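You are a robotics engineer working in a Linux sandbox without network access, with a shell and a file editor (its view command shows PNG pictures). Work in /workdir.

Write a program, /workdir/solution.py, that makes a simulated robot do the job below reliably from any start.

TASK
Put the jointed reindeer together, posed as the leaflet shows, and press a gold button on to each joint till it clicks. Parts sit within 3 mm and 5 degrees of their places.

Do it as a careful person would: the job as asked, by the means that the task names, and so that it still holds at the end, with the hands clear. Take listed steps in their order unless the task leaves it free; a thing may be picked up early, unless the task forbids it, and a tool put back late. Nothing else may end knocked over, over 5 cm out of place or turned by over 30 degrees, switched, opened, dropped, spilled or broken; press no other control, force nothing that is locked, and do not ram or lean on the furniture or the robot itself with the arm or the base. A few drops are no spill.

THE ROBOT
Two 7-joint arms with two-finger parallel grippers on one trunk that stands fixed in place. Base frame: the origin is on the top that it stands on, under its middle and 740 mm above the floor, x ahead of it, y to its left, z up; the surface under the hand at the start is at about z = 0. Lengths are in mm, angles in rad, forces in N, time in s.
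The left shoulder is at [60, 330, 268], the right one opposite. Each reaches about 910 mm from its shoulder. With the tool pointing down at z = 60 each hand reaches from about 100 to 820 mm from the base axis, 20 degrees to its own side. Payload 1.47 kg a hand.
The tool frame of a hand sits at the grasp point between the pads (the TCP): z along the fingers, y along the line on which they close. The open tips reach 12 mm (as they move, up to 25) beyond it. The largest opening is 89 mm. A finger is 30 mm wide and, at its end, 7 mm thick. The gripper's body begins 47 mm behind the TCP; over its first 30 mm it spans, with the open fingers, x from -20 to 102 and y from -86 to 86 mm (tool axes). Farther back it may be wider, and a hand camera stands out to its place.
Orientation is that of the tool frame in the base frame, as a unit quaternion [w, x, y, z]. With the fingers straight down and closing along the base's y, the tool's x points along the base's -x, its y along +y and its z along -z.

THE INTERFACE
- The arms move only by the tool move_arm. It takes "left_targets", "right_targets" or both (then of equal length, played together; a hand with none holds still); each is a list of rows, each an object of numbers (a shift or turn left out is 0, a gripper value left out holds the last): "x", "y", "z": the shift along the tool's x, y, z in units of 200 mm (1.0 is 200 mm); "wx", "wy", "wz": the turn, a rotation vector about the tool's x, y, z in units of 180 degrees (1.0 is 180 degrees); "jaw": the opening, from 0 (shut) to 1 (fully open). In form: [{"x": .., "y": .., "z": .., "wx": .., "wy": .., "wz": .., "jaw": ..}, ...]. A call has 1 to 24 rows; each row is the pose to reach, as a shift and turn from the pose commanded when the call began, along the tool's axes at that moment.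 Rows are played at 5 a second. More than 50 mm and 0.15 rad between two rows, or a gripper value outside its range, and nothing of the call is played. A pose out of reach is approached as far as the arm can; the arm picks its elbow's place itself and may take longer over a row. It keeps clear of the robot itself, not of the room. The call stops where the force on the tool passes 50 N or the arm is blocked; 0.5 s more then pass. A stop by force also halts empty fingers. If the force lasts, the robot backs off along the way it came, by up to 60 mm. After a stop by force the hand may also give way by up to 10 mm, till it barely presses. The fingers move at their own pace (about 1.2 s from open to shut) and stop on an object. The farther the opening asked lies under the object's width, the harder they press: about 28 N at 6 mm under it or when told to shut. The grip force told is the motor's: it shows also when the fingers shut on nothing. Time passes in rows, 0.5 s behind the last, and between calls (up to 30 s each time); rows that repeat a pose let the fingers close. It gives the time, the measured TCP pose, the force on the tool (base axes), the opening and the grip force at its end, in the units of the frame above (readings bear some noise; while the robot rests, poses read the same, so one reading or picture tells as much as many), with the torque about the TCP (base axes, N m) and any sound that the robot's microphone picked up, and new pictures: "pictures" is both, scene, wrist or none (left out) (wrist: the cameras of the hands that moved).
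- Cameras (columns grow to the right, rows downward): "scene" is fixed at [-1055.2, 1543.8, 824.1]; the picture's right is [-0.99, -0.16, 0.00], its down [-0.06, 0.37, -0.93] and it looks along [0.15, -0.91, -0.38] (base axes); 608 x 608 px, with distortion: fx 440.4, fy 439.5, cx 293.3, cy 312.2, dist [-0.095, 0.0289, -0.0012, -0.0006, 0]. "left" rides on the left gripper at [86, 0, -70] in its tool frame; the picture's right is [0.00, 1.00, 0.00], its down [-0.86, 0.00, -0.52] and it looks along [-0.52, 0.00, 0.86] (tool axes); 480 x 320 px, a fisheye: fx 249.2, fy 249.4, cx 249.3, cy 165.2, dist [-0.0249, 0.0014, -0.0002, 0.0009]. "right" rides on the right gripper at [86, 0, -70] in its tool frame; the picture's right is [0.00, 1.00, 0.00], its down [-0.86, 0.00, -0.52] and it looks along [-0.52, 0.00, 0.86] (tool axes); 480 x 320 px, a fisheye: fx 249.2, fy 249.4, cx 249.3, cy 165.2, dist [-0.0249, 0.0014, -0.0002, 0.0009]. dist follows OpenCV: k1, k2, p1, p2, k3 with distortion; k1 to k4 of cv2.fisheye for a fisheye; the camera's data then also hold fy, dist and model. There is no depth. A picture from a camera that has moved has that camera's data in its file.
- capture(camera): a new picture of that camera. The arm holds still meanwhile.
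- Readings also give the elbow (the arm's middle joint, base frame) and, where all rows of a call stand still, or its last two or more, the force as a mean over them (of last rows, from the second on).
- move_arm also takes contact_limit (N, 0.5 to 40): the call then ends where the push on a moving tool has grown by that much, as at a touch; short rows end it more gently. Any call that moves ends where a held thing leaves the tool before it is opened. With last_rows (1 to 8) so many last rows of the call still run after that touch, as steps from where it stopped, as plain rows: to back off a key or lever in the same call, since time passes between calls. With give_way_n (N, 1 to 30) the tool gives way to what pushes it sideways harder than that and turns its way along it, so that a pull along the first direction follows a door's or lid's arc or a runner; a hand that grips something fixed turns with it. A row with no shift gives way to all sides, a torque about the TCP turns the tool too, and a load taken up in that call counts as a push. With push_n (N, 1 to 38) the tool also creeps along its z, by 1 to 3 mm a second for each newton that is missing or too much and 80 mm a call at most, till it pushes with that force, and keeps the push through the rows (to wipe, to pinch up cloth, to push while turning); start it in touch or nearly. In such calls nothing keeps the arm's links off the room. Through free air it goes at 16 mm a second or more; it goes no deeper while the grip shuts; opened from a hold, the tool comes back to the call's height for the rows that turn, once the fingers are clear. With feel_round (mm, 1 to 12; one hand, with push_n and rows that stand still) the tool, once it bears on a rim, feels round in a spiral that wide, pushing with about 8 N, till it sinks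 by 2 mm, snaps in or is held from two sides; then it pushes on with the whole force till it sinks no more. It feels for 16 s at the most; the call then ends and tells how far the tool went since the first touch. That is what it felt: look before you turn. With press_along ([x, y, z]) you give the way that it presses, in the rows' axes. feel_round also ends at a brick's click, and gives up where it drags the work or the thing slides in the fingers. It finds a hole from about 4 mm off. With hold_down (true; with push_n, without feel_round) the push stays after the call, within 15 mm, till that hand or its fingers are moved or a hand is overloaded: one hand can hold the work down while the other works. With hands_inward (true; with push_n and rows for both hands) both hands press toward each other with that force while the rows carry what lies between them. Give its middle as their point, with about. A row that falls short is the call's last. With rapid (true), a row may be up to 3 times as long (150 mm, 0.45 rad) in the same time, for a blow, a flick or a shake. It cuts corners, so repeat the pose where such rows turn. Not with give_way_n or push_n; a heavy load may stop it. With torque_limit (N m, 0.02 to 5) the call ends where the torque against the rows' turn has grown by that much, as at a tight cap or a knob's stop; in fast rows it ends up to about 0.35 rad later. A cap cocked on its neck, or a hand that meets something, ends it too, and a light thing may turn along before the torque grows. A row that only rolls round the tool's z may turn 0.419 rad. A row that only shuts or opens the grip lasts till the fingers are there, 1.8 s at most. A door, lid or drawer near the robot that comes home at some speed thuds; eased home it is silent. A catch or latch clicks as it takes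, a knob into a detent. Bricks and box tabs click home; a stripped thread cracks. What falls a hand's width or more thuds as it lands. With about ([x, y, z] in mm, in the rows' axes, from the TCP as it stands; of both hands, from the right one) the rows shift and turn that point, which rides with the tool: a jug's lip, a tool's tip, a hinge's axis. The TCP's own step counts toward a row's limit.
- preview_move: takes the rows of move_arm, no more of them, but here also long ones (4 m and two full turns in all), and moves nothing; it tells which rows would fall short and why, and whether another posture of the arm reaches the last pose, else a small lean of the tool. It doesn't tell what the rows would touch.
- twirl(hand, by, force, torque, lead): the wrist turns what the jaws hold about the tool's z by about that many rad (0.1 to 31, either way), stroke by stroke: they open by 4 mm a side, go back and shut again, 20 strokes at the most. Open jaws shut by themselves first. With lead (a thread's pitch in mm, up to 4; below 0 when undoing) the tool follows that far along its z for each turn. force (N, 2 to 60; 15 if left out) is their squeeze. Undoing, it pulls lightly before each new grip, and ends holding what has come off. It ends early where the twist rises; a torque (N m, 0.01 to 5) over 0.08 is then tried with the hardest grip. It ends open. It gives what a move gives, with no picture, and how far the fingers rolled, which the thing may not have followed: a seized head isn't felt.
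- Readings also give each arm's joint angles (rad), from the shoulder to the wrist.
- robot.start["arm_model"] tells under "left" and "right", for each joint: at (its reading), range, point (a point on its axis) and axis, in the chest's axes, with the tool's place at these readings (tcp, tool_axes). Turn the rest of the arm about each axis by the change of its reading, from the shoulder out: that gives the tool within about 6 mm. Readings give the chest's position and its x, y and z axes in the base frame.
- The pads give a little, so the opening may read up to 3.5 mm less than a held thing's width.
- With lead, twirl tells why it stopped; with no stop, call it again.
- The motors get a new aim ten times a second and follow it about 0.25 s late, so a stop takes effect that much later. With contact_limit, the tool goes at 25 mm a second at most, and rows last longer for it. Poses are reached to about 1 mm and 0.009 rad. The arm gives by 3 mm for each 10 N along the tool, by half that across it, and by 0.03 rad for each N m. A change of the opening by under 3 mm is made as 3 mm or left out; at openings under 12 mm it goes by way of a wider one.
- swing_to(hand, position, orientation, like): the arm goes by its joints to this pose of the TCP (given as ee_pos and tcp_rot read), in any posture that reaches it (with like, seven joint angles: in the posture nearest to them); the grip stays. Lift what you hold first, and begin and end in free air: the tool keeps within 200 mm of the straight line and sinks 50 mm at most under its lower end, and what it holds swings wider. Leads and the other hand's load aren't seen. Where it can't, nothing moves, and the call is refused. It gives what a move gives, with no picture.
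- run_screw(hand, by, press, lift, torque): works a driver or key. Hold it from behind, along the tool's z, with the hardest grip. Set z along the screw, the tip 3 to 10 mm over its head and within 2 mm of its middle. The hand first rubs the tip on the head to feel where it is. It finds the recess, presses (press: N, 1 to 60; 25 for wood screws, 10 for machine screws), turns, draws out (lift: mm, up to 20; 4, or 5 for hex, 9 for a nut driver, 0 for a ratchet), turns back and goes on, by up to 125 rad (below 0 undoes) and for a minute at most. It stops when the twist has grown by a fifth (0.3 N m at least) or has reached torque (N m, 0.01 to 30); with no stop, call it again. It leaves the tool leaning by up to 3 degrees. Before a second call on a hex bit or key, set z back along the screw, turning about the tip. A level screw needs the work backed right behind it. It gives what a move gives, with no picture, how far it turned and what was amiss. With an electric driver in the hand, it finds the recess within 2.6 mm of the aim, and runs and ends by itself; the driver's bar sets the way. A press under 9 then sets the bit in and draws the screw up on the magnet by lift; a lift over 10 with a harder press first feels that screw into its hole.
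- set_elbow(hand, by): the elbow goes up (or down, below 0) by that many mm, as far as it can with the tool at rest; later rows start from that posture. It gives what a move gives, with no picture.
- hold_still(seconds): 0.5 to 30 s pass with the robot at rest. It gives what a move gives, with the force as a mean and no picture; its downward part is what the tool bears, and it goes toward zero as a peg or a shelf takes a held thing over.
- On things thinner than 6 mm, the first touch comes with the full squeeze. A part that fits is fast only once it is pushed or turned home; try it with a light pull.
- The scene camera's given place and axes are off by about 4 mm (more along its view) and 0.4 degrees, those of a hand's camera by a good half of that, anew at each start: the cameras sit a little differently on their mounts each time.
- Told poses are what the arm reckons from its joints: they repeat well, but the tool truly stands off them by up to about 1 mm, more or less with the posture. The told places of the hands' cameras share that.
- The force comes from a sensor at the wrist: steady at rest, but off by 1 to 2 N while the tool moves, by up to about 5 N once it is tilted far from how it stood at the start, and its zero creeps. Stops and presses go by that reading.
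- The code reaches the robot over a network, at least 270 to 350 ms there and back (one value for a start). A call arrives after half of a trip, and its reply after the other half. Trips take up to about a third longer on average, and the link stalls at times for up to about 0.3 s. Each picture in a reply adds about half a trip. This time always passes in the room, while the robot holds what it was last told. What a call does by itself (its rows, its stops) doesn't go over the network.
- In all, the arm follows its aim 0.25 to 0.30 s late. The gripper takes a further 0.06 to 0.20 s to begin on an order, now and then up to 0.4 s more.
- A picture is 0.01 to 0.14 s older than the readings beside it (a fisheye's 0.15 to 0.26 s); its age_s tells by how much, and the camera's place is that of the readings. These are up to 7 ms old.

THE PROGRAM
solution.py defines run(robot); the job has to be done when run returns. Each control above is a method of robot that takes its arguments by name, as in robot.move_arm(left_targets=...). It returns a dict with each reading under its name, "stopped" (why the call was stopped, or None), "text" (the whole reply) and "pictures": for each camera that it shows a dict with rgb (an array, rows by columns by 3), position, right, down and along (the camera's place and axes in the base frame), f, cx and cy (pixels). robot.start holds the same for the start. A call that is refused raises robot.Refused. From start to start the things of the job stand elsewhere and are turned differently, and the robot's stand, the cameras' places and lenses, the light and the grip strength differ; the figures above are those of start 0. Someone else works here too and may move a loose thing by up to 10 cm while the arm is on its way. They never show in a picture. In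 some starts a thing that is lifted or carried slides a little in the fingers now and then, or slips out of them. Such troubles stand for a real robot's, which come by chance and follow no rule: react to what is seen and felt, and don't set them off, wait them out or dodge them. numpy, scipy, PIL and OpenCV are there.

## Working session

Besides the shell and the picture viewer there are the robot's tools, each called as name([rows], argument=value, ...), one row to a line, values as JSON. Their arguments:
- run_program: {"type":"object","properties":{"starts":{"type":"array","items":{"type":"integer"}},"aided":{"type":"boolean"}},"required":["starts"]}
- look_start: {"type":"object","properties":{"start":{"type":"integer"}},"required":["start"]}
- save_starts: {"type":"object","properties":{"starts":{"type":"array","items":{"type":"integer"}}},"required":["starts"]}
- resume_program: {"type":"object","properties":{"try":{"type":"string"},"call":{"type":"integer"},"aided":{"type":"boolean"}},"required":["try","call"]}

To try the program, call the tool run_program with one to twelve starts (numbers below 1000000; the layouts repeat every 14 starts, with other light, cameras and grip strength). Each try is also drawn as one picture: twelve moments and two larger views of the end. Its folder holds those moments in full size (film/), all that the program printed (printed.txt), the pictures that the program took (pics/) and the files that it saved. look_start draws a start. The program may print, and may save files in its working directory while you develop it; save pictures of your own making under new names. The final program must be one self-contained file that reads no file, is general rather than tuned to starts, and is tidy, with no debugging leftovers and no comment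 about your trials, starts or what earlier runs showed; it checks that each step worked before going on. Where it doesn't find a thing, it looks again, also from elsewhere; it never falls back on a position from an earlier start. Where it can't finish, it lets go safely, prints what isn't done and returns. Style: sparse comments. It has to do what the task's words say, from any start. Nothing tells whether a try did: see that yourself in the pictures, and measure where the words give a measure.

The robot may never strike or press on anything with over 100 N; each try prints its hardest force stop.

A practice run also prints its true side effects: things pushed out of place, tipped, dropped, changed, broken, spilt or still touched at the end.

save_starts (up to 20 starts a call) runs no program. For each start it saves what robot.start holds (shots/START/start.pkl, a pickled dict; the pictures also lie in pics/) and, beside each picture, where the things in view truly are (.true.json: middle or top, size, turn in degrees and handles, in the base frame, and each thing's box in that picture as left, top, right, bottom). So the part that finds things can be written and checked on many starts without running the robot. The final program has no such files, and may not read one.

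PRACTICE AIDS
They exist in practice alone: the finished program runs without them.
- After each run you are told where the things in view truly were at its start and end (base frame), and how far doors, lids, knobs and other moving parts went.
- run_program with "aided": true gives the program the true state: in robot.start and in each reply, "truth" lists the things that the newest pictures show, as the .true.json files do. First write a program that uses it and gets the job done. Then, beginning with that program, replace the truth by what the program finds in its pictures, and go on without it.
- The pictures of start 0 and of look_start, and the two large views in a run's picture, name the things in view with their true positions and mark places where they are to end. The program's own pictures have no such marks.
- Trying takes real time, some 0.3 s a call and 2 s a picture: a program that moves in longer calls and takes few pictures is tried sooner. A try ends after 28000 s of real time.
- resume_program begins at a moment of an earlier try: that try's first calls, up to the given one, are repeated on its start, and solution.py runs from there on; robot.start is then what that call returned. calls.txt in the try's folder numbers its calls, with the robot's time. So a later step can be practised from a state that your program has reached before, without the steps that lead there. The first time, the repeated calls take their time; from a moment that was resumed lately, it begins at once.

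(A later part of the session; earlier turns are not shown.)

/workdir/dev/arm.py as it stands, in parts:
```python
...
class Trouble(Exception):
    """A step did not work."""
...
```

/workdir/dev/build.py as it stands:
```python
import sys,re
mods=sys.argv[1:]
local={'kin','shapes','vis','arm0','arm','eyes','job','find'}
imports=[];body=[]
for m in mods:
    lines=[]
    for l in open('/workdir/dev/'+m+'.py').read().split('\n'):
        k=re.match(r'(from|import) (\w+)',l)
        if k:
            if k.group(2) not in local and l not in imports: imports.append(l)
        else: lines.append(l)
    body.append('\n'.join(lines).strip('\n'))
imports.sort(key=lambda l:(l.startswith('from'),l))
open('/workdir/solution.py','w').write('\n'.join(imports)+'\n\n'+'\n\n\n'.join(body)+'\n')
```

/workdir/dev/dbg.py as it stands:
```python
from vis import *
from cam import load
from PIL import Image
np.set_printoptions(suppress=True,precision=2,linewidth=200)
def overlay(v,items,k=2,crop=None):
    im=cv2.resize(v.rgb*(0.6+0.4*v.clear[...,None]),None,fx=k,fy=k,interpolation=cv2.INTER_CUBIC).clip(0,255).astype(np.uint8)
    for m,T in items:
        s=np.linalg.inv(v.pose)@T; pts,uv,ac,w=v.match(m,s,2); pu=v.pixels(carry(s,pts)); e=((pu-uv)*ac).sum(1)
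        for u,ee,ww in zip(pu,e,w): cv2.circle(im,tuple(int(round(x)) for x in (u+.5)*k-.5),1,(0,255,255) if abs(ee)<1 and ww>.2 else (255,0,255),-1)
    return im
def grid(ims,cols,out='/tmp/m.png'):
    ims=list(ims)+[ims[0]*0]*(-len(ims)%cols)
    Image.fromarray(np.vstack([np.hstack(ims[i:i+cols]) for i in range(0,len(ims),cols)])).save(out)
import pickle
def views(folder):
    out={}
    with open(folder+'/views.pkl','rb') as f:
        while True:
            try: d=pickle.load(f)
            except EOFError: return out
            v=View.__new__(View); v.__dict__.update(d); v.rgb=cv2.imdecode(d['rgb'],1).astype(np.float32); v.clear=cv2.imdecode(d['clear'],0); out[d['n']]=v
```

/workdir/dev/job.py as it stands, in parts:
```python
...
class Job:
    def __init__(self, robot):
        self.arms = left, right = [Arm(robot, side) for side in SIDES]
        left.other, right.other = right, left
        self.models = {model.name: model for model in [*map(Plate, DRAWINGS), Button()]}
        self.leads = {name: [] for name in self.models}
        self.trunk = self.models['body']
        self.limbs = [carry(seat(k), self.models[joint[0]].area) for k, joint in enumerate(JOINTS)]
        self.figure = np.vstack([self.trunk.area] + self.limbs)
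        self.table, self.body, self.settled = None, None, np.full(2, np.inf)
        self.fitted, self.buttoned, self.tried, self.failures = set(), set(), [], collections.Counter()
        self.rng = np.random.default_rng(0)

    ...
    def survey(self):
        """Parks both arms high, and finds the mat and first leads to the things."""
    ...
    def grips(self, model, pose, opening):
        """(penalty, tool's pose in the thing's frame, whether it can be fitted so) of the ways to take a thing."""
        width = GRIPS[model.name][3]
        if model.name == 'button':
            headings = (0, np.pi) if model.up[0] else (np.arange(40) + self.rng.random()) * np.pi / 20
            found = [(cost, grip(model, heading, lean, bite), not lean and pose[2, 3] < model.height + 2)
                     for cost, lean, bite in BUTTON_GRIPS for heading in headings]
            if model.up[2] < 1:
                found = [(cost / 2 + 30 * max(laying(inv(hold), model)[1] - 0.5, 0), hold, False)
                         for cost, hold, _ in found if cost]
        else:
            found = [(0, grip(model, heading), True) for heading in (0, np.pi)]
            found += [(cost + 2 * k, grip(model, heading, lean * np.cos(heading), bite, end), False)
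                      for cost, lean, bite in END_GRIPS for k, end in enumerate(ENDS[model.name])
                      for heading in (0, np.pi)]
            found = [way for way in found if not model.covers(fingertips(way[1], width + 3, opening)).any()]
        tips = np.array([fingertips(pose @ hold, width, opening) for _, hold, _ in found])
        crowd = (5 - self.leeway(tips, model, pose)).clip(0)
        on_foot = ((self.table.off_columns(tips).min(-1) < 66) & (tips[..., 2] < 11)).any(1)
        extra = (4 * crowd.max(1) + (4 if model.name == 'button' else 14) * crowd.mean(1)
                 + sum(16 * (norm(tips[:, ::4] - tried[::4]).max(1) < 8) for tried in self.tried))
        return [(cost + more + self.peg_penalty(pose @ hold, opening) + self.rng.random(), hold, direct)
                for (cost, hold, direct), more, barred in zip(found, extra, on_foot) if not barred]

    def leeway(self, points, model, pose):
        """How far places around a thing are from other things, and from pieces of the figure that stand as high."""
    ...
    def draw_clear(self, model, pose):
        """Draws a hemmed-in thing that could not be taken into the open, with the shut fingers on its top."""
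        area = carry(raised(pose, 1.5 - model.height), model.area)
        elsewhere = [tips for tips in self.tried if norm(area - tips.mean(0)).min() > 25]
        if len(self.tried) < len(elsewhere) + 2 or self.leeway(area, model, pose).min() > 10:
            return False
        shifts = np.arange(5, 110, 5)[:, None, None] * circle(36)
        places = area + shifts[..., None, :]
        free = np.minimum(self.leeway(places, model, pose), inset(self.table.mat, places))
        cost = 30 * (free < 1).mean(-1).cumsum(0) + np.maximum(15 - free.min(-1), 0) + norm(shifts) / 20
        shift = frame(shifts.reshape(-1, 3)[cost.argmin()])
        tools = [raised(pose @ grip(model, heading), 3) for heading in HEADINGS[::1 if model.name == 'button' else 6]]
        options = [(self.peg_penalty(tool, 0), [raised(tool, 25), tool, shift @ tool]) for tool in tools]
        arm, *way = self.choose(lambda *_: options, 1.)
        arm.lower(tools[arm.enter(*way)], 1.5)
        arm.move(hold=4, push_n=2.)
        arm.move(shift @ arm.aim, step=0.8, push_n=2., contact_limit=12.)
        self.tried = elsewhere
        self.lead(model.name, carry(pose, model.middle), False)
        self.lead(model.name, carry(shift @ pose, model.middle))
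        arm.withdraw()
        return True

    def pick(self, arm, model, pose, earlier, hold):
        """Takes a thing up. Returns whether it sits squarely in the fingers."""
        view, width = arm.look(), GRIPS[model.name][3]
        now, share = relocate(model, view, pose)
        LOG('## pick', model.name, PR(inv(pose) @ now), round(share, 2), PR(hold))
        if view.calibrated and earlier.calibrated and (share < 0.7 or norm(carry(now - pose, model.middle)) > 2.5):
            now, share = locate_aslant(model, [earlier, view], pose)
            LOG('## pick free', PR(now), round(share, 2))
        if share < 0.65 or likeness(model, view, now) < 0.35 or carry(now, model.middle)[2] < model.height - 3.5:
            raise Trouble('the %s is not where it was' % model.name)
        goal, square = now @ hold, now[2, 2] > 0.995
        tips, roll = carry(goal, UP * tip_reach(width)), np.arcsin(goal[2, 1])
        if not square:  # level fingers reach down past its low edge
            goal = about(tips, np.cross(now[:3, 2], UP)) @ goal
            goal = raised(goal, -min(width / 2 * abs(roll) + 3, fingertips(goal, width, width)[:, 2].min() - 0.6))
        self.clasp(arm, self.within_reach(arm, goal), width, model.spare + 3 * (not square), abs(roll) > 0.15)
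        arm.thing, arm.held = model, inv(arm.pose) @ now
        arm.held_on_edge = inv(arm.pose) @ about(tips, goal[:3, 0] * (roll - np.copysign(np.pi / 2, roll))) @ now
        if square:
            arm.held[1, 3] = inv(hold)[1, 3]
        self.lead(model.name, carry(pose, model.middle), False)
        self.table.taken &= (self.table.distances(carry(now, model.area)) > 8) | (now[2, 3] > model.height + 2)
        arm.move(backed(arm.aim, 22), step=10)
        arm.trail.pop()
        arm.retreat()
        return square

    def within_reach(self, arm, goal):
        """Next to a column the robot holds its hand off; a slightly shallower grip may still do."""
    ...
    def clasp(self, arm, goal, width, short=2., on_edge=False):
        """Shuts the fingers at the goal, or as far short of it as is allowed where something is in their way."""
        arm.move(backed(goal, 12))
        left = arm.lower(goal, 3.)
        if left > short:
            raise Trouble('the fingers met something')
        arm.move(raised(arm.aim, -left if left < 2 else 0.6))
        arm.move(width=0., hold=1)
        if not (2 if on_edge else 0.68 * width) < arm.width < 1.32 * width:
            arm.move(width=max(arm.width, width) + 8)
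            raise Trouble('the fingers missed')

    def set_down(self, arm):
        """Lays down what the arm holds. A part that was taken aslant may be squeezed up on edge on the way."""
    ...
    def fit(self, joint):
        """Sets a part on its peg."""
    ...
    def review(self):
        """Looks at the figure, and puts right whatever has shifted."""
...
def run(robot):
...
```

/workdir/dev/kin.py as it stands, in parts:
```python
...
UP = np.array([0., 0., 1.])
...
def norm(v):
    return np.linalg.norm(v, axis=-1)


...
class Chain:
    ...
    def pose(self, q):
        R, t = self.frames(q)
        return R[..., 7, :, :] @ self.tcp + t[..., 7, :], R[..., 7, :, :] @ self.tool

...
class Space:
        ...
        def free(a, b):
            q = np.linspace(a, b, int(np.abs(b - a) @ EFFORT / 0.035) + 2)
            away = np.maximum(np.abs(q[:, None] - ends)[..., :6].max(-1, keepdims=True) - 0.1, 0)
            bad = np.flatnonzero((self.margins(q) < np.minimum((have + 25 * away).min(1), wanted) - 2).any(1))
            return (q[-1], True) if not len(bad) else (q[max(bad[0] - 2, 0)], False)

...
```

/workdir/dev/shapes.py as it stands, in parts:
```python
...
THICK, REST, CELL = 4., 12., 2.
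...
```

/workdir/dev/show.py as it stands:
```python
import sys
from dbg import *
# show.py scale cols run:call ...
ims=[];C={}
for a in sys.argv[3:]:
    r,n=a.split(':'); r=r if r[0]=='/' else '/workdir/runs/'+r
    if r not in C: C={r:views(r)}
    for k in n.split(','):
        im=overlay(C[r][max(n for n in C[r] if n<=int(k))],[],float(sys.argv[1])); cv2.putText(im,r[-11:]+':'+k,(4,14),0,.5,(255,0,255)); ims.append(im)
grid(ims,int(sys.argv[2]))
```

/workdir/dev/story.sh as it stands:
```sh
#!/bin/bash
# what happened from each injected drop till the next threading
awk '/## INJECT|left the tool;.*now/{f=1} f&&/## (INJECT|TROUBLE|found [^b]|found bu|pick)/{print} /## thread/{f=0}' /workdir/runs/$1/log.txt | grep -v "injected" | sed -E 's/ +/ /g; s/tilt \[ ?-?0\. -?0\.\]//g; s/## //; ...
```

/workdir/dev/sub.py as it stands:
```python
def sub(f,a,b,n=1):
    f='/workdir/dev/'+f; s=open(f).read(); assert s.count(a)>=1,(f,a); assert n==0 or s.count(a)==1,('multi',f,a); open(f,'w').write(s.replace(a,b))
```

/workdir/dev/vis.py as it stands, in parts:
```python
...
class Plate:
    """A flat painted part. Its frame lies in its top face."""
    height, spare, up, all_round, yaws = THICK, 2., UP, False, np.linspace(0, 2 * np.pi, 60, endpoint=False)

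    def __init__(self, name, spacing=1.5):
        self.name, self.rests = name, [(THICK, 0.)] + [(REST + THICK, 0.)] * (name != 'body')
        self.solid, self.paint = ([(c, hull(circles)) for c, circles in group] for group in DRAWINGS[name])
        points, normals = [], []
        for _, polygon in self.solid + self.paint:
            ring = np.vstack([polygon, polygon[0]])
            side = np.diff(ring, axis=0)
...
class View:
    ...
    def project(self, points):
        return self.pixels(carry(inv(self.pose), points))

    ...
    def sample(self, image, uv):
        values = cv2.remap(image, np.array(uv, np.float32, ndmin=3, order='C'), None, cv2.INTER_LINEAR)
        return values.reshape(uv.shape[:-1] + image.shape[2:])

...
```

```bash
cd /workdir/runs; bash ../dev/story.sh 041_start302 | head -24 | cut -c1-110; grep -A3 "## pick fore" 041_start302/log.txt | grep "stopped" | cut -c1-110 | head -6; python3 ../dev/show.py 1.2 2 041_start302:$(grep -E "## (pick|found) foreleg" 041_start302/log.txt | awk '{print $2}' | sed -n '5p;6p;10p;14p' | paste -sd,)
```

```text
51 144 TROUBLE stopped (left hand): the held thing left the tool; the commanded pose is now the measured one
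54 152 found foreleg 0.9 [327.8 157.9 4. ] yaw -79.9  [0. 0. 1.]
55 156 pick foreleg [1.0 -0.7 0. ] yaw 0.3  0.8 [1. -40. 21.5] yaw 91.5 
55 158 TROUBLE the fingers met something
59 168 found foreleg 0.8 [328.2 157.1 4. ] yaw -79.7  [0. 0. 1.]
59 172 pick foreleg [-0.1 1.0 0. ] yaw -0.1  0.7 [1. -40. 21.5] yaw -88.5 
59 174 TROUBLE the fingers met something
63 185 found foreleg 0.8 [313.8 308.0 16. ] yaw -82.5  [0. 0. 1.]
64 189 pick foreleg [-0.1 0.1 -0. ] yaw -0.0  0.9 [1. -40. 21.5] yaw 91.5 
  55  158 left move [288.1 148.6  25.6] err [0.4 0.2 2.8] f [-0.1  0.   1.5] w 33.6 clr 24 time: 305.5 / stopp
  59  174 left move [290.  149.4  25.6] err [0.1 0.4 2.6] f [0.5 0.2 0.9] w 33.6 clr 64 time: 333.2 / stopped 
  69  232 left move [288.2 148.9  25.6] err [-0.2 -0.4  2.5] f [0.2 0.7 1.2] w 33.9 clr 24 time: 443.2 / stopp
  72  247 left move [289.7 149.4  25.6] err [ 0.9 -0.1  2.8] f [0.5 0.3 0.4] w 33.6 clr 66 time: 466.8 / stopp
  78  276 left move [287.9 149.   25.6] err [-0.1 -0.1  2.7] f [0.2 0.6 0.9] w 33.9 clr 24 time: 526.1 / stopp
  81  292 left move [289.8 149.7  25.6] err [ 0.2 -0.6  2.9] f [0.6 0.3 0.9] w 33.9 clr 65 time: 555.0 / stopp
```

View /tmp/m.png

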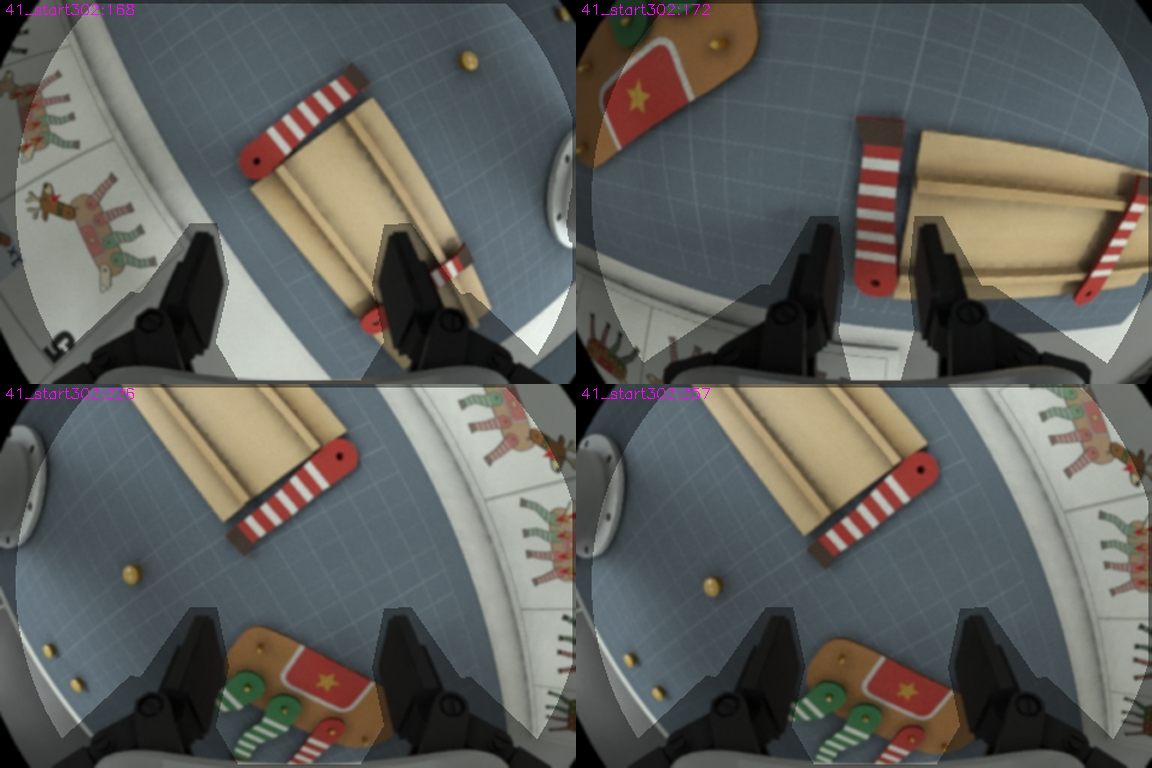

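```bash
cd /workdir/runs; awk '$2>215' 041_start302/log.txt | grep -E "## (pick|found fore)|TROUB| w 0\.[0-9] " | sed -E 's/ +/ /g; s/tilt \[ ?-?0\. -?0\.\]//g' | cut -c1-125 | head -48; awk '$2>=138 && $2<=146' 041_start302/log.txt | cut -c1-150
```

```text
 67 217 left move [288.6 148.9 53.6] err [-0.1 -0. 0.7] f [0.3 0.4 0.1] w 0.0 clr 61 time: 409.7
 67 218 left move [288.6 148.9 28.6] err [-0. -0.1 1.9] f [0. 0.5 0.9] w 0.0 clr 59 time: 414.1 / stopped in row 17 (left han
 67 219 left move [288.6 148.9 30.5] err [ 0.2 -0.2 0. ] f [-0.2 0.5 0.7] w 0.0 clr 59 time: 416.0
 67 220 left move [286.9 139.1 30.5] err [ 0.1 -0. -1.7] f [0.1 0.7 2.1] w 0.0 clr 61 time: 419.5
 67 222 left move [286.9 139.1 52.5] err [ 0.2 -0.2 -2.4] f [0.2 0. 0. ] w 0.0 clr 63 time: 421.4
 67 223 left move [286.9 139.1 61.3] err [-0.1 -0.2 -2.5] f [ 0.4 -0.2 -0.1] w 0.0 clr 63 time: 422.6
 69 226 ## found foreleg 0.88 [327.98 157.13 4. ] yaw -79.9  [0. 0. 1.]
 69 230 ## pick foreleg [ 0.1 -0.61 0. ] yaw 0.1  0.81 [ 1. -40. 21.59] yaw 91.5 
 69 232 ## TROUBLE the fingers met something
 72 241 ## found foreleg 0.87 [328.26 157.34 4. ] yaw -79.8  [0. 0. 1.]
 72 245 ## pick foreleg [0.03 0.68 0. ] yaw -0.0  0.8 [ 1. -40. 21.59] yaw -88.5 
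 72 247 ## TROUBLE the fingers met something
 75 257 ## found foreleg 0.88 [328.05 157.41 4. ] yaw -79.9  [0. 0. 1.]
 75 258 left move [259.8 96.7 105.7] err [-0.1 -0.5 -0.1] f [0.4 0.6 0.2] w 0.0 clr 93 time: 486.8
 75 260 left move [288.8 149.4 53.6] err [-0.3 0.2 0.2] f [0.6 0.4 0.2] w 0.0 clr 67 time: 494.2
 76 261 left move [288.8 149.4 28.6] err [0.3 0.1 2. ] f [0.5 0.4 1.1] w 0.0 clr 66 time: 498.5 / stopped in row 17 (left han
 76 262 left move [288.8 149.4 30.6] err [0.3 0.1 0. ] f [-0.1 0.7 3. ] w 0.0 clr 66 time: 500.4
 76 263 left move [287.1 139.6 30.6] err [ 0.3 -0.4 -1.9] f [1. 1.5 2.3] w 0.0 clr 68 time: 503.9
 76 265 left move [287.1 139.6 52.6] err [-0.2 -0.2 -2.2] f [0.5 0.6 0.2] w 0.0 clr 68 time: 505.7
 76 266 left move [287.1 139.6 61.3] err [-0.4 -0.3 -1.7] f [0.3 0.7 0.3] w 0.0 clr 69 time: 506.9
 77 269 ## found foreleg 0.89 [328.01 157.28 4. ] yaw -79.9  [0. 0. 1.]
 78 274 ## pick foreleg [ 0.14 -0.96 0. ] yaw 0.0  0.81 [ 1. -40. 21.59] yaw 91.5 
 78 276 ## TROUBLE the fingers met something
 81 286 ## found foreleg 0.88 [327.56 157.22 4. ] yaw -80.0  [0. 0. 1.]
 81 290 ## pick foreleg [-0.15 1.46 0. ] yaw 0.0  0.78 [ 1. -40. 21.59] yaw -88.5 
 81 292 ## TROUBLE the fingers met something
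 84 301 ## found foreleg 0.87 [327.95 157.29 4. ] yaw -79.9  [0. 0. 1.]
 84 302 left move [320.4 203. 105.7] err [-0. 0.3 -0.2] f [0.8 0.6 0.3] w 0.0 clr 52 time: 571.3
 84 304 left move [288.7 149.3 53.6] err [-0.3 0.5 -0.5] f [0.5 0.4 0.3] w 0.0 clr 66 time: 574.0
 84 305 left move [288.7 149.3 28.6] err [ 0.5 -0. 2. ] f [0.4 0.2 0.9] w 0.0 clr 65 time: 578.5 / stopped in row 17 (left ha
 84 306 left move [288.7 149.3 30.6] err [ 0.5 -0. -0. ] f [0.3 0.5 0.9] w 0.0 clr 65 time: 580.4
 84 307 left move [287. 139.5 30.6] err [-0.6 0.1 -1.8] f [0.1 0.4 0.2] w 0.0 clr 67 time: 583.8
 84 309 left move [287. 139.5 52.6] err [-0.4 0. -2.3] f [0.3 0.4 0.2] w 0.0 clr 68 time: 585.6
 84 310 left move [287. 139.5 61.3] err [ 0.1 -0.2 -1.7] f [0.2 0.3 0.1] w 0.0 clr 69 time: 586.7
 86 313 ## found foreleg 0.89 [327.66 157.25 4. ] yaw -80.1  [0. 0. 1.]
 86 317 ## pick foreleg [ 0.19 -0.6 0. ] yaw 0.2  0.8 [ 1. -40. 21.59] yaw 91.5 
 86 319 ## TROUBLE the fingers met something
 89 328 ## found foreleg 0.88 [328.08 157.28 4. ] yaw -80.0  [0. 0. 1.]
 89 332 ## pick foreleg [-0.05 0.87 0. ] yaw -0.1  0.81 [ 1. -40. 21.59] yaw -88.5 
 89 334 ## TROUBLE the fingers met something
 92 344 ## found foreleg 0.88 [327.91 157.72 4. ] yaw -80.0  [0. 0. 1.]
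 92 345 left move [237.1 119.2 105.7] err [-0.3 0.3 0.3] f [-0.1 0.4 0.7] w 0.0 clr 64 time: 650.4
 92 347 left move [288.7 149.8 53.6] err [-0.6 0.2 -0.2] f [0.3 0.1 0.5] w 0.0 clr 66 time: 657.2
 92 348 left move [288.7 149.8 28.6] err [ 0. -0.5 1.8] f [0.4 0.4 0.6] w 0.0 clr 65 time: 661.7 / stopped in row 17 (left ha
 92 349 left move [288.7 149.8 30.4] err [-0.5 0. 0.1] f [0.5 0.4 1. ] w 0.0 clr 65 time: 663.5
 92 350 left move [287. 139.9 30.4] err [-0.9 -0.1 -1.3] f [0.2 0.4 0.3] w 0.0 clr 67 time: 667.1
 92 352 left move [287. 139.9 52.4] err [-0.2 -0.6 -2. ] f [0.1 0. 0.1] w 0.0 clr 68 time: 669.0
 92 353 left move [287. 139.9 61.3] err [-0.2 0.5 -1.7] f [0.2 0.4 0.3] w 0.0 clr 68 time: 670.1
  51  138 left move [288.2 188.8  49.6] err [-0.1 -0.6  0.2] f [ 0.  -0.1  0.2] w 33.1 clr 31 time: 273.6
  51  139 left move [288.2 188.8  37.6] err [-0.1 -0.3  0.1] f [-0.1  0.2  0.5] w 33.1 clr 26 time: 275.5
  51  140 left move [288.2 188.8  37.5] err [-0.2 -0.2  0.2] f [0.1 0.  0.4] w 33.1 clr 26 time: 276.6
  51  141 left move [288.2 188.8  37.5] err [-0.2 -0.2  0.2] f [0.  0.  0.3] w 20.3 clr 26 time: 278.5
  51  142 left move [288.2 188.8  59.5] err [-0.5 -0.1  0.2] f [-0.3  0.  -0.1] w 20.3 clr 33 time: 280.0
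  51  143 look
  51  143 ## held [-0.27 -0.21 -0.19] yaw 0.3 tilt [0.3 0. ] 0.98
  51  143 plans [(2.6, 0), (2.7, 0), (2.9, 0), (3.0, 0)]
  51  144 left swing [189. -47.  62.] [ 0.35  0.12  0.87  2.5  -0.16  0.57  1.88] dq 1.14 clr 49 time: 282.3 / stopped (left hand): the held thing lef
  51  144 ## TROUBLE stopped (left hand): the held thing left the tool; the commanded pose is now the measured one
  51  145 left move [274.4 116.6  61.3] err [-0.2  1.9 -0.4] f [ 0.  -0.2  0.6] w 0.0 clr 48 time: 283.8
  51  145 plans [(1.9, 88), (2.0, 88), (2.0, 88), (2.3, 88)]
  51  146 left swing [195.  34. 196.] [ 0.62 -0.79  0.63  2.78  0.36  0.82  0.41] dq 0.01 clr 66 time: 285.7
```

```bash
cd /workdir/runs; for r in 308 314; do n=$(grep -n "did not click" 041_start$r/log.txt | head -1 | cut -d: -f1); sed -n "$((n-16)),$((n+40))p" 041_start$r/log.txt | grep -vE "seen|plans|look$|swing|measure" | sed -E 's/ +/ /g; s/tilt \[ ?-?0\. -?0\.\]//g; s/clr .* time: [0-9.]*//' | cut -c1-170 | head -23; echo; done; grep -E "## (cal|body|found body)|TROUB" 041_start314/log.txt | head -12 | cut -c1-150; bash ../dev/story.sh 041_start300 | cut -c1-100;  bash ../dev/story.sh 041_start314 | cut -c1-100
```

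```text
 159 461 right move [ 246.8 -457.8 49. ] err [-0.5 -0.1 -0.5] f [ 0.1 -0.1 -0.5] w 11.2 
 159 462 ## held [-1.44 0.15 -0. ] yaw -0.0  0.58
 159 462 ## body [ 266.23 -435.31 4. ] yaw -91.4  0.99
 159 463 right move [ 245. -458.4 42.5] err [-0.1 0.3 0. ] f [-0.2 0. -0.3] w 11.2 
 159 464 right move [ 245.1 -458.5 41. ] err [-0.1 0.3 0.5] f [ 0.1 -0.1 0. ] w 11.2 
 159 465 right move [ 245.1 -458.5 38. ] err [-0.7 0.2 -0.1] f [ 0.2 0. -0.3] w 11.2 
 159 466 right move [ 245.1 -458.5 35.3] err [-0.4 0.1 1.6] f [-0.1 -0.1 0.1] w 11.2  / stopped in row 2 (right hand): the force on the tool changed by as much as was ask
 159 466 ## thread 0 0 1.9 [-0.34 -0.04]
 159 467 right move [ 245.1 -458.5 33.4] err [-0. 0. 2.9] f [-1.7 -0.3 7.9] w 11.2 
 159 467 ## push [-1.71 -0.69 1.3 ] [-1.7 -0.3 7.9] False
 159 468 right move [ 245.1 -458.5 31.9] err [ 0.2 -0.2 4.3] f [-2.3 0.4 11.8] w 11.2 
 159 468 ## push [-1.51 -0.89 1.2 ] [-2.3 0.4 11.8] False
 159 469 right move [ 245.1 -458.5 36.7] err [-0.4 -0.4 0.1] f [ 0.3 -0.2 0. ] w 11.2 
 159 469 ## TROUBLE the button did not click
 159 470 right move [ 245.1 -458.5 36.7] err [-0.2 -0.4 0.1] f [-0.2 -0.3 -0.4] w 11.2 
 159 471 preview [ 245.14 -458.55 58.7 ] every row is in reach
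 159 472 right move [ 245.1 -458.5 58.7] err [-0.7 -0.2 0.3] f [ 0.3 0. -0.7] w 11.2 
 161 473 right move [ 245.1 -458.5 63. ] err [-0.5 -0.2 -0.2] f [ 0. 0.1 -0.4] w 11.2 
 161 475 right move [ 114.7 -526.3 49.3] err [ 0.4 0.1 -0. ] f [ 0. -0.4 -0.5] w 11.2 
 161 476 right move [ 114.7 -526.3 27.3] err [ 0.5 -0. -0.5] f [ 0.3 -0.1 -0.1] w 11.2 
 161 477 right move [ 114.7 -526.3 27.3] err [ 0.5 -0.1 -0.4] f [ 0.3 -0.1 -0.1] w 18.8 
 161 478 right move [ 114.7 -526.3 49.3] err [ 0.5 -0.1 -0.2] f [ 0. -0.2 -0.6] w 18.8 
 161 479 right move [ 114.7 -526.3 63. ] err [ 0.3 -0. -0. ] f [-0.1 0. -0.7] w 18.8 

 125 411 left move [224.5 44.4 49.5] err [0.4 0.4 0.3] f [ 0.8 0.8 -0.5] w 13.7 
 125 412 ## held [-0.04 -0.24 -0. ] yaw -0.0  0.47
 125 412 ## body [230.23 -14.32 4. ] yaw -98.7  1.0
 125 413 left move [224.3 44.6 43. ] err [ 0.4 0.1 -0.1] f [ 0.9 0.7 -0.5] w 13.7 
 125 414 left move [223.9 44.5 41.5] err [-0.2 0. 0.4] f [ 0.8 0.8 -0.3] w 13.7 
 125 415 left move [223.9 44.5 38.5] err [-0.2 0.4 0.6] f [ 0.9 0.8 -0.9] w 13.7 
 125 416 left move [223.9 44.5 35.8] err [-0. 0.4 0.2] f [ 1.1 0.8 -0.8] w 13.7 
 125 416 ## thread 0 0 0.5 [-0.35 0.33]
 125 417 left move [223.9 44.5 32.3] err [0.1 0.1 0.8] f [0.9 0.9 0.7] w 13.7 
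 125 417 ## push [-0.45 0.25 -2.4 ] [0.9 0.9 0.7] False
 125 418 left move [223.9 44.5 30.8] err [ 0.2 -0.1 2.2] f [-0.5 3.2 6.9] w 13.7 
 125 418 ## push [-0.35 0.05 -2.5 ] [-0.5 3.2 6.9] False
 125 419 left move [223.9 44.5 29.3] err [ 0.7 -0.5 3.2] f [-1.2 4.3 10.7] w 13.7 
 125 419 ## push [ 0.15 -0.35 -3. ] [-1.2 4.3 10.7] False
 125 420 left move [223.9 44.5 33. ] err [-0. -0.1 -0.1] f [1.4 0.2 0.7] w 13.7 
 125 420 ## TROUBLE the button did not click
 125 421 left move [223.9 44.5 33. ] err [-0. -0.1 -0.1] f [ 0.7 0.7 -0.3] w 13.7 
 125 422 preview [223.94 44.48 55. ] every row is in reach
 125 423 left move [223.9 44.5 55. ] err [0.5 0.5 0.5] f [ 0.8 0.7 -0.6] w 13.7 
 125 424 left move [223.9 44.5 63.5] err [-0.1 0.3 0.1] f [ 0.9 0.8 -0.7] w 13.7 
 125 426 left move [228.3 108.3 49.8] err [0.2 0.1 0.4] f [ 1. 0.7 -0.7] w 13.7 
 125 427 left move [228.3 108.3 27.8] err [0.1 0.3 0.1] f [ 0.9 0.6 -0.6] w 13.7 
 125 428 left move [228.3 108.3 27.8] err [0.1 0.2 0.1] f [ 1. 0.7 -0.6] w 20.4 

  28   21 ## found body 0.94 [209.08   8.76   4.  ] yaw -97.7 tilt [-0. -0.] [0. 0. 1.]
  28   21 ## body [209.08   8.76   4.  ] yaw -97.7 tilt [-0. -0.] 1.0
  29   35 ## cal left [-0.01  2.18  4.43] [-3.44  0.03 -0.12] 0.15852682145716573 [-3.1, -0.0, 1.6]
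  29   35 ## TROUBLE the pictures of the body do not agree
  32   42 ## found body 0.94 [198.38 -56.68   4.  ] yaw -98.3 tilt [ 0. -0.] [0. 0. 1.]
  32   42 ## body [198.38 -56.68   4.  ] yaw -98.3 tilt [ 0. -0.] 1.0
  32   52 ## cal left [-0.12  2.3  -3.11] [-3.78 -0.16  0.07] 0.9992044550517104 [-0.5, -2.6, 1.6]
  33   63 ## cal right [-0.69  2.28 -3.03] [-2.03  3.21  2.42] 0.9992576095025983 [1.0, -1.6, 2.6]
  36   68 ## body [197.17 -54.05   4.  ] yaw -98.5 tilt [ 0. -0.] 1.0
  37   80 ## found body 0.95 [228.76 -15.14   4.  ] yaw -98.9 tilt [-0.  0.] [0. 0. 1.]
  37   80 ## body [228.76 -15.13   4.  ] yaw -98.9 tilt [-0.  0.] 1.0
  47  104 ## TROUBLE stopped (left hand): the held thing left the tool; the commanded pose is now the measured one
43 103 TROUBLE stopped (left hand): the held thing left the tool; the commanded pose is now the meas
47 115 found hind leg 0.8 [281.0 -31.1 4. ] yaw -89.5  [0. 0. 1.]
48 119 pick hind leg [0.6 -3.5 0. ] yaw -0.3  0.5 [-0.9 7.6 21.8 ] yaw 97.0 tilt [0.6 0. ]
48 119 pick free [281.1 -31.2 4.9] yaw -89.5 tilt [-0.5 -3.9] 0.9
49 134 found hind leg 0.9 [200.6 -137.9 4. ] yaw -97.4  [0. 0. 1.]
50 139 pick hind leg [-0.0 -0.7 -0. ] yaw -0.0  0.9 [-2.3 -37. 21.5] yaw 77.3 
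73 264 TROUBLE stopped in row 2 (right hand): the held thing left the tool; the commanded pose is no
79 275 found head 0.8 [232.4 -252.8 4. ] yaw -112.6  [0. 0. 1.]
79 280 pick head [2.8 5.5 0. ] yaw 0.3  0.3 [8. 16.6 21.3] yaw -115.8 
80 280 pick free [233.8 -251.5 18.8] yaw -113.8 tilt [-0.6 -9.4] 0.9
81 288 TROUBLE stopped (right hand): the held thing left the tool; the commanded pose is now the mea
85 297 found head 0.9 [222.6 -214.0 16. ] yaw -40.6  [0. 0. 1.]
85 302 pick head [-0.1 -0.2 -0. ] yaw -0.1  0.9 [8. 16.6 21.3] yaw -115.8 
47 104 TROUBLE stopped (left hand): the held thing left the tool; the commanded pose is now the meas
50 112 found hind leg 0.9 [351.7 -28.9 4. ] yaw -100.2  [0. 0. 1.]
50 116 pick hind leg [0.2 1.3 -0. ] yaw -0.2  0.8 [-2.3 -37. 21.5] yaw -102.7 
```

```bash
cd /workdir/dev; python3 - <<'EOF'
from sub import sub
sub('vis.py', "height, spare, up, all_round, yaws = THICK, 2., UP", "height, spare, up, all_round, yaws = THICK, 3.3, UP")
sub('job.py', '''        self.clasp(arm, self.within_reach(arm, goal), width, model.spare + 3 * (not square), abs(roll) > 0.15)
''', '''        square &= self.clasp(arm, self.within_reach(arm, goal), width, model.spare + 2 * (not square), abs(roll) > 0.15)
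''')
sub('job.py', '''        """Shuts the fingers at the goal, or as far short of it as is allowed where something is in their way."""
''', '''        """Shuts the fingers at the goal, or a little short of it. Returns whether they got all the way."""
''')
sub('job.py', '''-left if left < 2 else 0.6))''', '''-left if left < 2 else 0.4))''')
sub('job.py', '''            raise Trouble('the fingers missed')
''', '''            raise Trouble('the fingers missed')
        return left < 2
''')
sub('job.py', '''                 + sum(16 * (norm(tips[:, ::4] - tried[::4]).max(1) < 8) for tried in self.tried))''',
 '''                 + sum(16 * (KDTree(tried).query(tips)[0].max(1) < 7) for tried in self.tried))''')
sub('job.py', '''        elsewhere = [tips for tips in self.tried if norm(area - tips.mean(0)).min() > 25]
        if len(self.tried) < len(elsewhere) + 2 or self.leeway(area, model, pose).min() > 10:
            return False
        shifts = np.arange(5, 110, 5)''', '''        misses = sum(norm(area - tips.mean(0)).min() < 25 for tips in self.tried[self.drawn:])
        if misses < 2 or self.leeway(area, model, pose).min() > 10:
            return False
        self.drawn = len(self.tried)
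        shifts = np.arange(5, 110, 5)''')
sub('job.py', "np.maximum(15 - free.min(-1), 0) + norm(shifts) / 20", "np.maximum(24 - free.min(-1), 0) + norm(shifts) / 20")
sub('job.py', '''        self.tried = elsewhere
''', '')
sub('job.py', '''        self.fitted, self.buttoned, self.tried, self.failures = set(), set(), [], collections.Counter()
''', '''        self.fitted, self.buttoned = set(), set()
        self.tried, self.drawn, self.failures = [], 0, collections.Counter()
''')
EOF
cat > e17.py <<'EOF'
from job import *
STATE = ([0, 1], [])
def plates_only(self):
    if self.table is None:
        self.survey()
    self.review()
    for k in (2, 3):
        if k not in self.fitted:
            self.fit(k)
Job.work = plates_only
EOF
python3 build.py kin shapes vis arm dbg0 job e17; grep -E " 283.8 s" ../runs/041_start302/calls.txt
```

```text
145 283.8 s move_arm
```

resume_program(try="041_start302", call=145, aided=true)

```text
start 302: the program ran to its end; ended at 1543 s after 422 calls; force stops 0; side effects: none; picture: runs/042_start302/film.png
truly, at the start (base frame, mm): reindeer body middle [214.0, -5.0, 7.0], turned -62.0 degrees; reindeer hind leg middle [268.0, 360.0, 14.0], turned -83.0 degrees; reindeer hind leg middle [282.0, 247.0, 14.0], turned -83.0 degrees; reindeer foreleg middle [274.0, 303.0, 14.0], turned -83.0 degrees; reindeer foreleg middle [288.0, 190.0, 14.0], turned -83.0 degrees; reindeer tail middle [182.0, -182.0, 14.0], turned -97.0 degrees; reindeer head middle [186.0, -279.0, 14.0], turned -97.0 degrees; snap button middle [70.0, -113.0, 5.0], turned -123.0 degrees; snap button middle [9.0, -221.0, 5.0], turned -123.0 degrees; snap button middle [13.0, 117.0, 5.0], turned -63.0 degrees; snap button middle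 [21.0, -259.0, 5.0], turned -80.0 degrees; snap button middle [157.0, 166.0, 5.0], turned -99.0 degrees; leaflet middle [509.0, -15.0, 131.0], turned -88.0 degrees; ribbed rest middle [278.0, 275.0, 6.0], turned 7.0 degrees; ribbed rest middle [187.0, -239.0, 6.0], turned -7.0 degrees
truly, at the end (base frame, mm): reindeer body middle [229.0, 3.0, 7.0], turned -62.0 degrees; reindeer hind leg middle [167.0, -5.0, 5.0], turned -61.0 degrees; reindeer hind leg middle [149.0, 42.0, 5.0], turned -84.0 degrees; reindeer foreleg middle [188.0, -46.0, 5.0], turned -62.0 degrees; reindeer foreleg middle [291.0, 138.0, 2.0], turned 98.0 degrees; reindeer tail middle [182.0, -182.0, 14.0], turned -97.0 degrees; reindeer head middle [186.0, -279.0, 14.0], turned -97.0 degrees; snap button middle [70.0, -113.0, 5.0], turned -123.0 degrees; snap button middle [4.0, 163.0, 5.0], turned -58.0 degrees; snap button middle [9.0, -221.0, 5.0], turned -123.0 degrees; snap button middle [13.0, 117.0, 5.0], turned -63.0 degrees; snap button middle [21.0, -259.0, 5.0], turned -80.0 degrees; snap button middle [157.0, 166.0, 5.0], turned -99.0 degrees; ribbed rest middle [278.0, 275.0, 6.0], turned 7.0 degrees; ribbed rest middle [187.0, -239.0, 6.0], turned -7.0 degrees; leaflet middle [509.0, -15.0, 131.0], turned -88.0 degrees
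truly, parts that move: red mailer right inner wall turns from 90 (shut) to 0 (open) degrees: 0 at the start, 0 to 0 on the way, 0 at the end; red mailer right outer wall turns from 90 (shut) to 0 (open) degrees: -0 at the start, -0 to -0 on the way, -0 at the end; red mailer right front ear turns from 90 (shut) to 0 (open) degrees: -0 at the start, -0 to -0 on the way, -0 at the end; red mailer right back ear turns from 90 (shut) to 0 (open) degrees: 0 at the start, 0 to 0 on the way, 0 at the end; red mailer right wall top turns from 90 (shut) to 0 (open) degrees: 0 at the start, 0 to 0 on the way, 0 at the end
Trying again: no loose foreleg is to be seen
Trying again: no loose foreleg is to be seen
Trying again: no loose foreleg is to be seen
Trying again: no loose foreleg is to be seen
Not done: foreleg, tail, head, button on the hind leg, button on the hind leg, button on the foreleg, button on the foreleg, button on the tail, button on the head
```

```bash
cd /workdir/runs; grep -A4 -E "## pick fore" 042_start302/log.txt | sed -E 's/ +/ /g; s/tilt \[ ?-?0\. -?0\.\]//g' | cut -c1-125 | head -40
```

```text
 41 60 ## pick foreleg [-0.5 0.16 0. ] yaw -0.0  0.98 [ 1. -40. 21.59] yaw 91.5 
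 41 61 left move [274.3 302. 49.6] err [-0. 0.1 -0.2] f [0.3 0.1 0.3] w 33.6 clr 37 time: 428.1
 41 62 left move [274.3 302. 37.6] err [ 0.1 0.2 -0.4] f [0.1 0.3 0.3] w 33.6 clr 35 time: 430.0
 41 63 left move [274.3 302. 38. ] err [ 0.2 0.2 -0.7] f [0.2 0.2 0.1] w 33.6 clr 35 time: 431.0
 41 64 left move [274.3 302. 38. ] err [ 0.2 0.2 -0.7] f [0.2 0. 0.5] w 20.3 clr 35 time: 432.9
```

```bash
cd /workdir/runs; grep "foreleg" 042_start302/truth.txt | awk '$4 ~ /29[01]/' | sed -n '1p;$p'; python3 - <<'EOF'
import sys; sys.path.insert(0,'/workdir/dev')
from dbg import *
V=views('/workdir/runs/042_start302'); P=np.array([291,138,2.])
c=[]
for n,v in V.items():
    uv=v.project(P)
    if v.sample(v.clear,uv[None])[0]>0 and 60<uv[0]<420 and 50<uv[1]<200: c.append((norm(v.pose[:3,3]-P),n))
print(sorted(c)[:4])
import subprocess; subprocess.run(['python3','../dev/show.py','1.5','2','042_start302:%d,%d'%(sorted(c)[0][1],sorted(c)[3][1])])
EOF
```

```text
1 reindeer foreleg [291.0, 138.0, 2.0] 98.0 [24.0, 104.0, 4.0] {'tilt': 180, 'foot_top_z': [0.0, 4.0]}
400 reindeer foreleg [291.0, 138.0, 2.0] 98.0 [24.0, 104.0, 4.0] {'tilt': 180, 'foot_top_z': [0.0, 4.0]}
[(np.float64(204.41928568587235), 352), (np.float64(204.5175657422092), 177), (np.float64(205.13773702971235), 263), (np.float64(205.37872990252822), 91)]
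```

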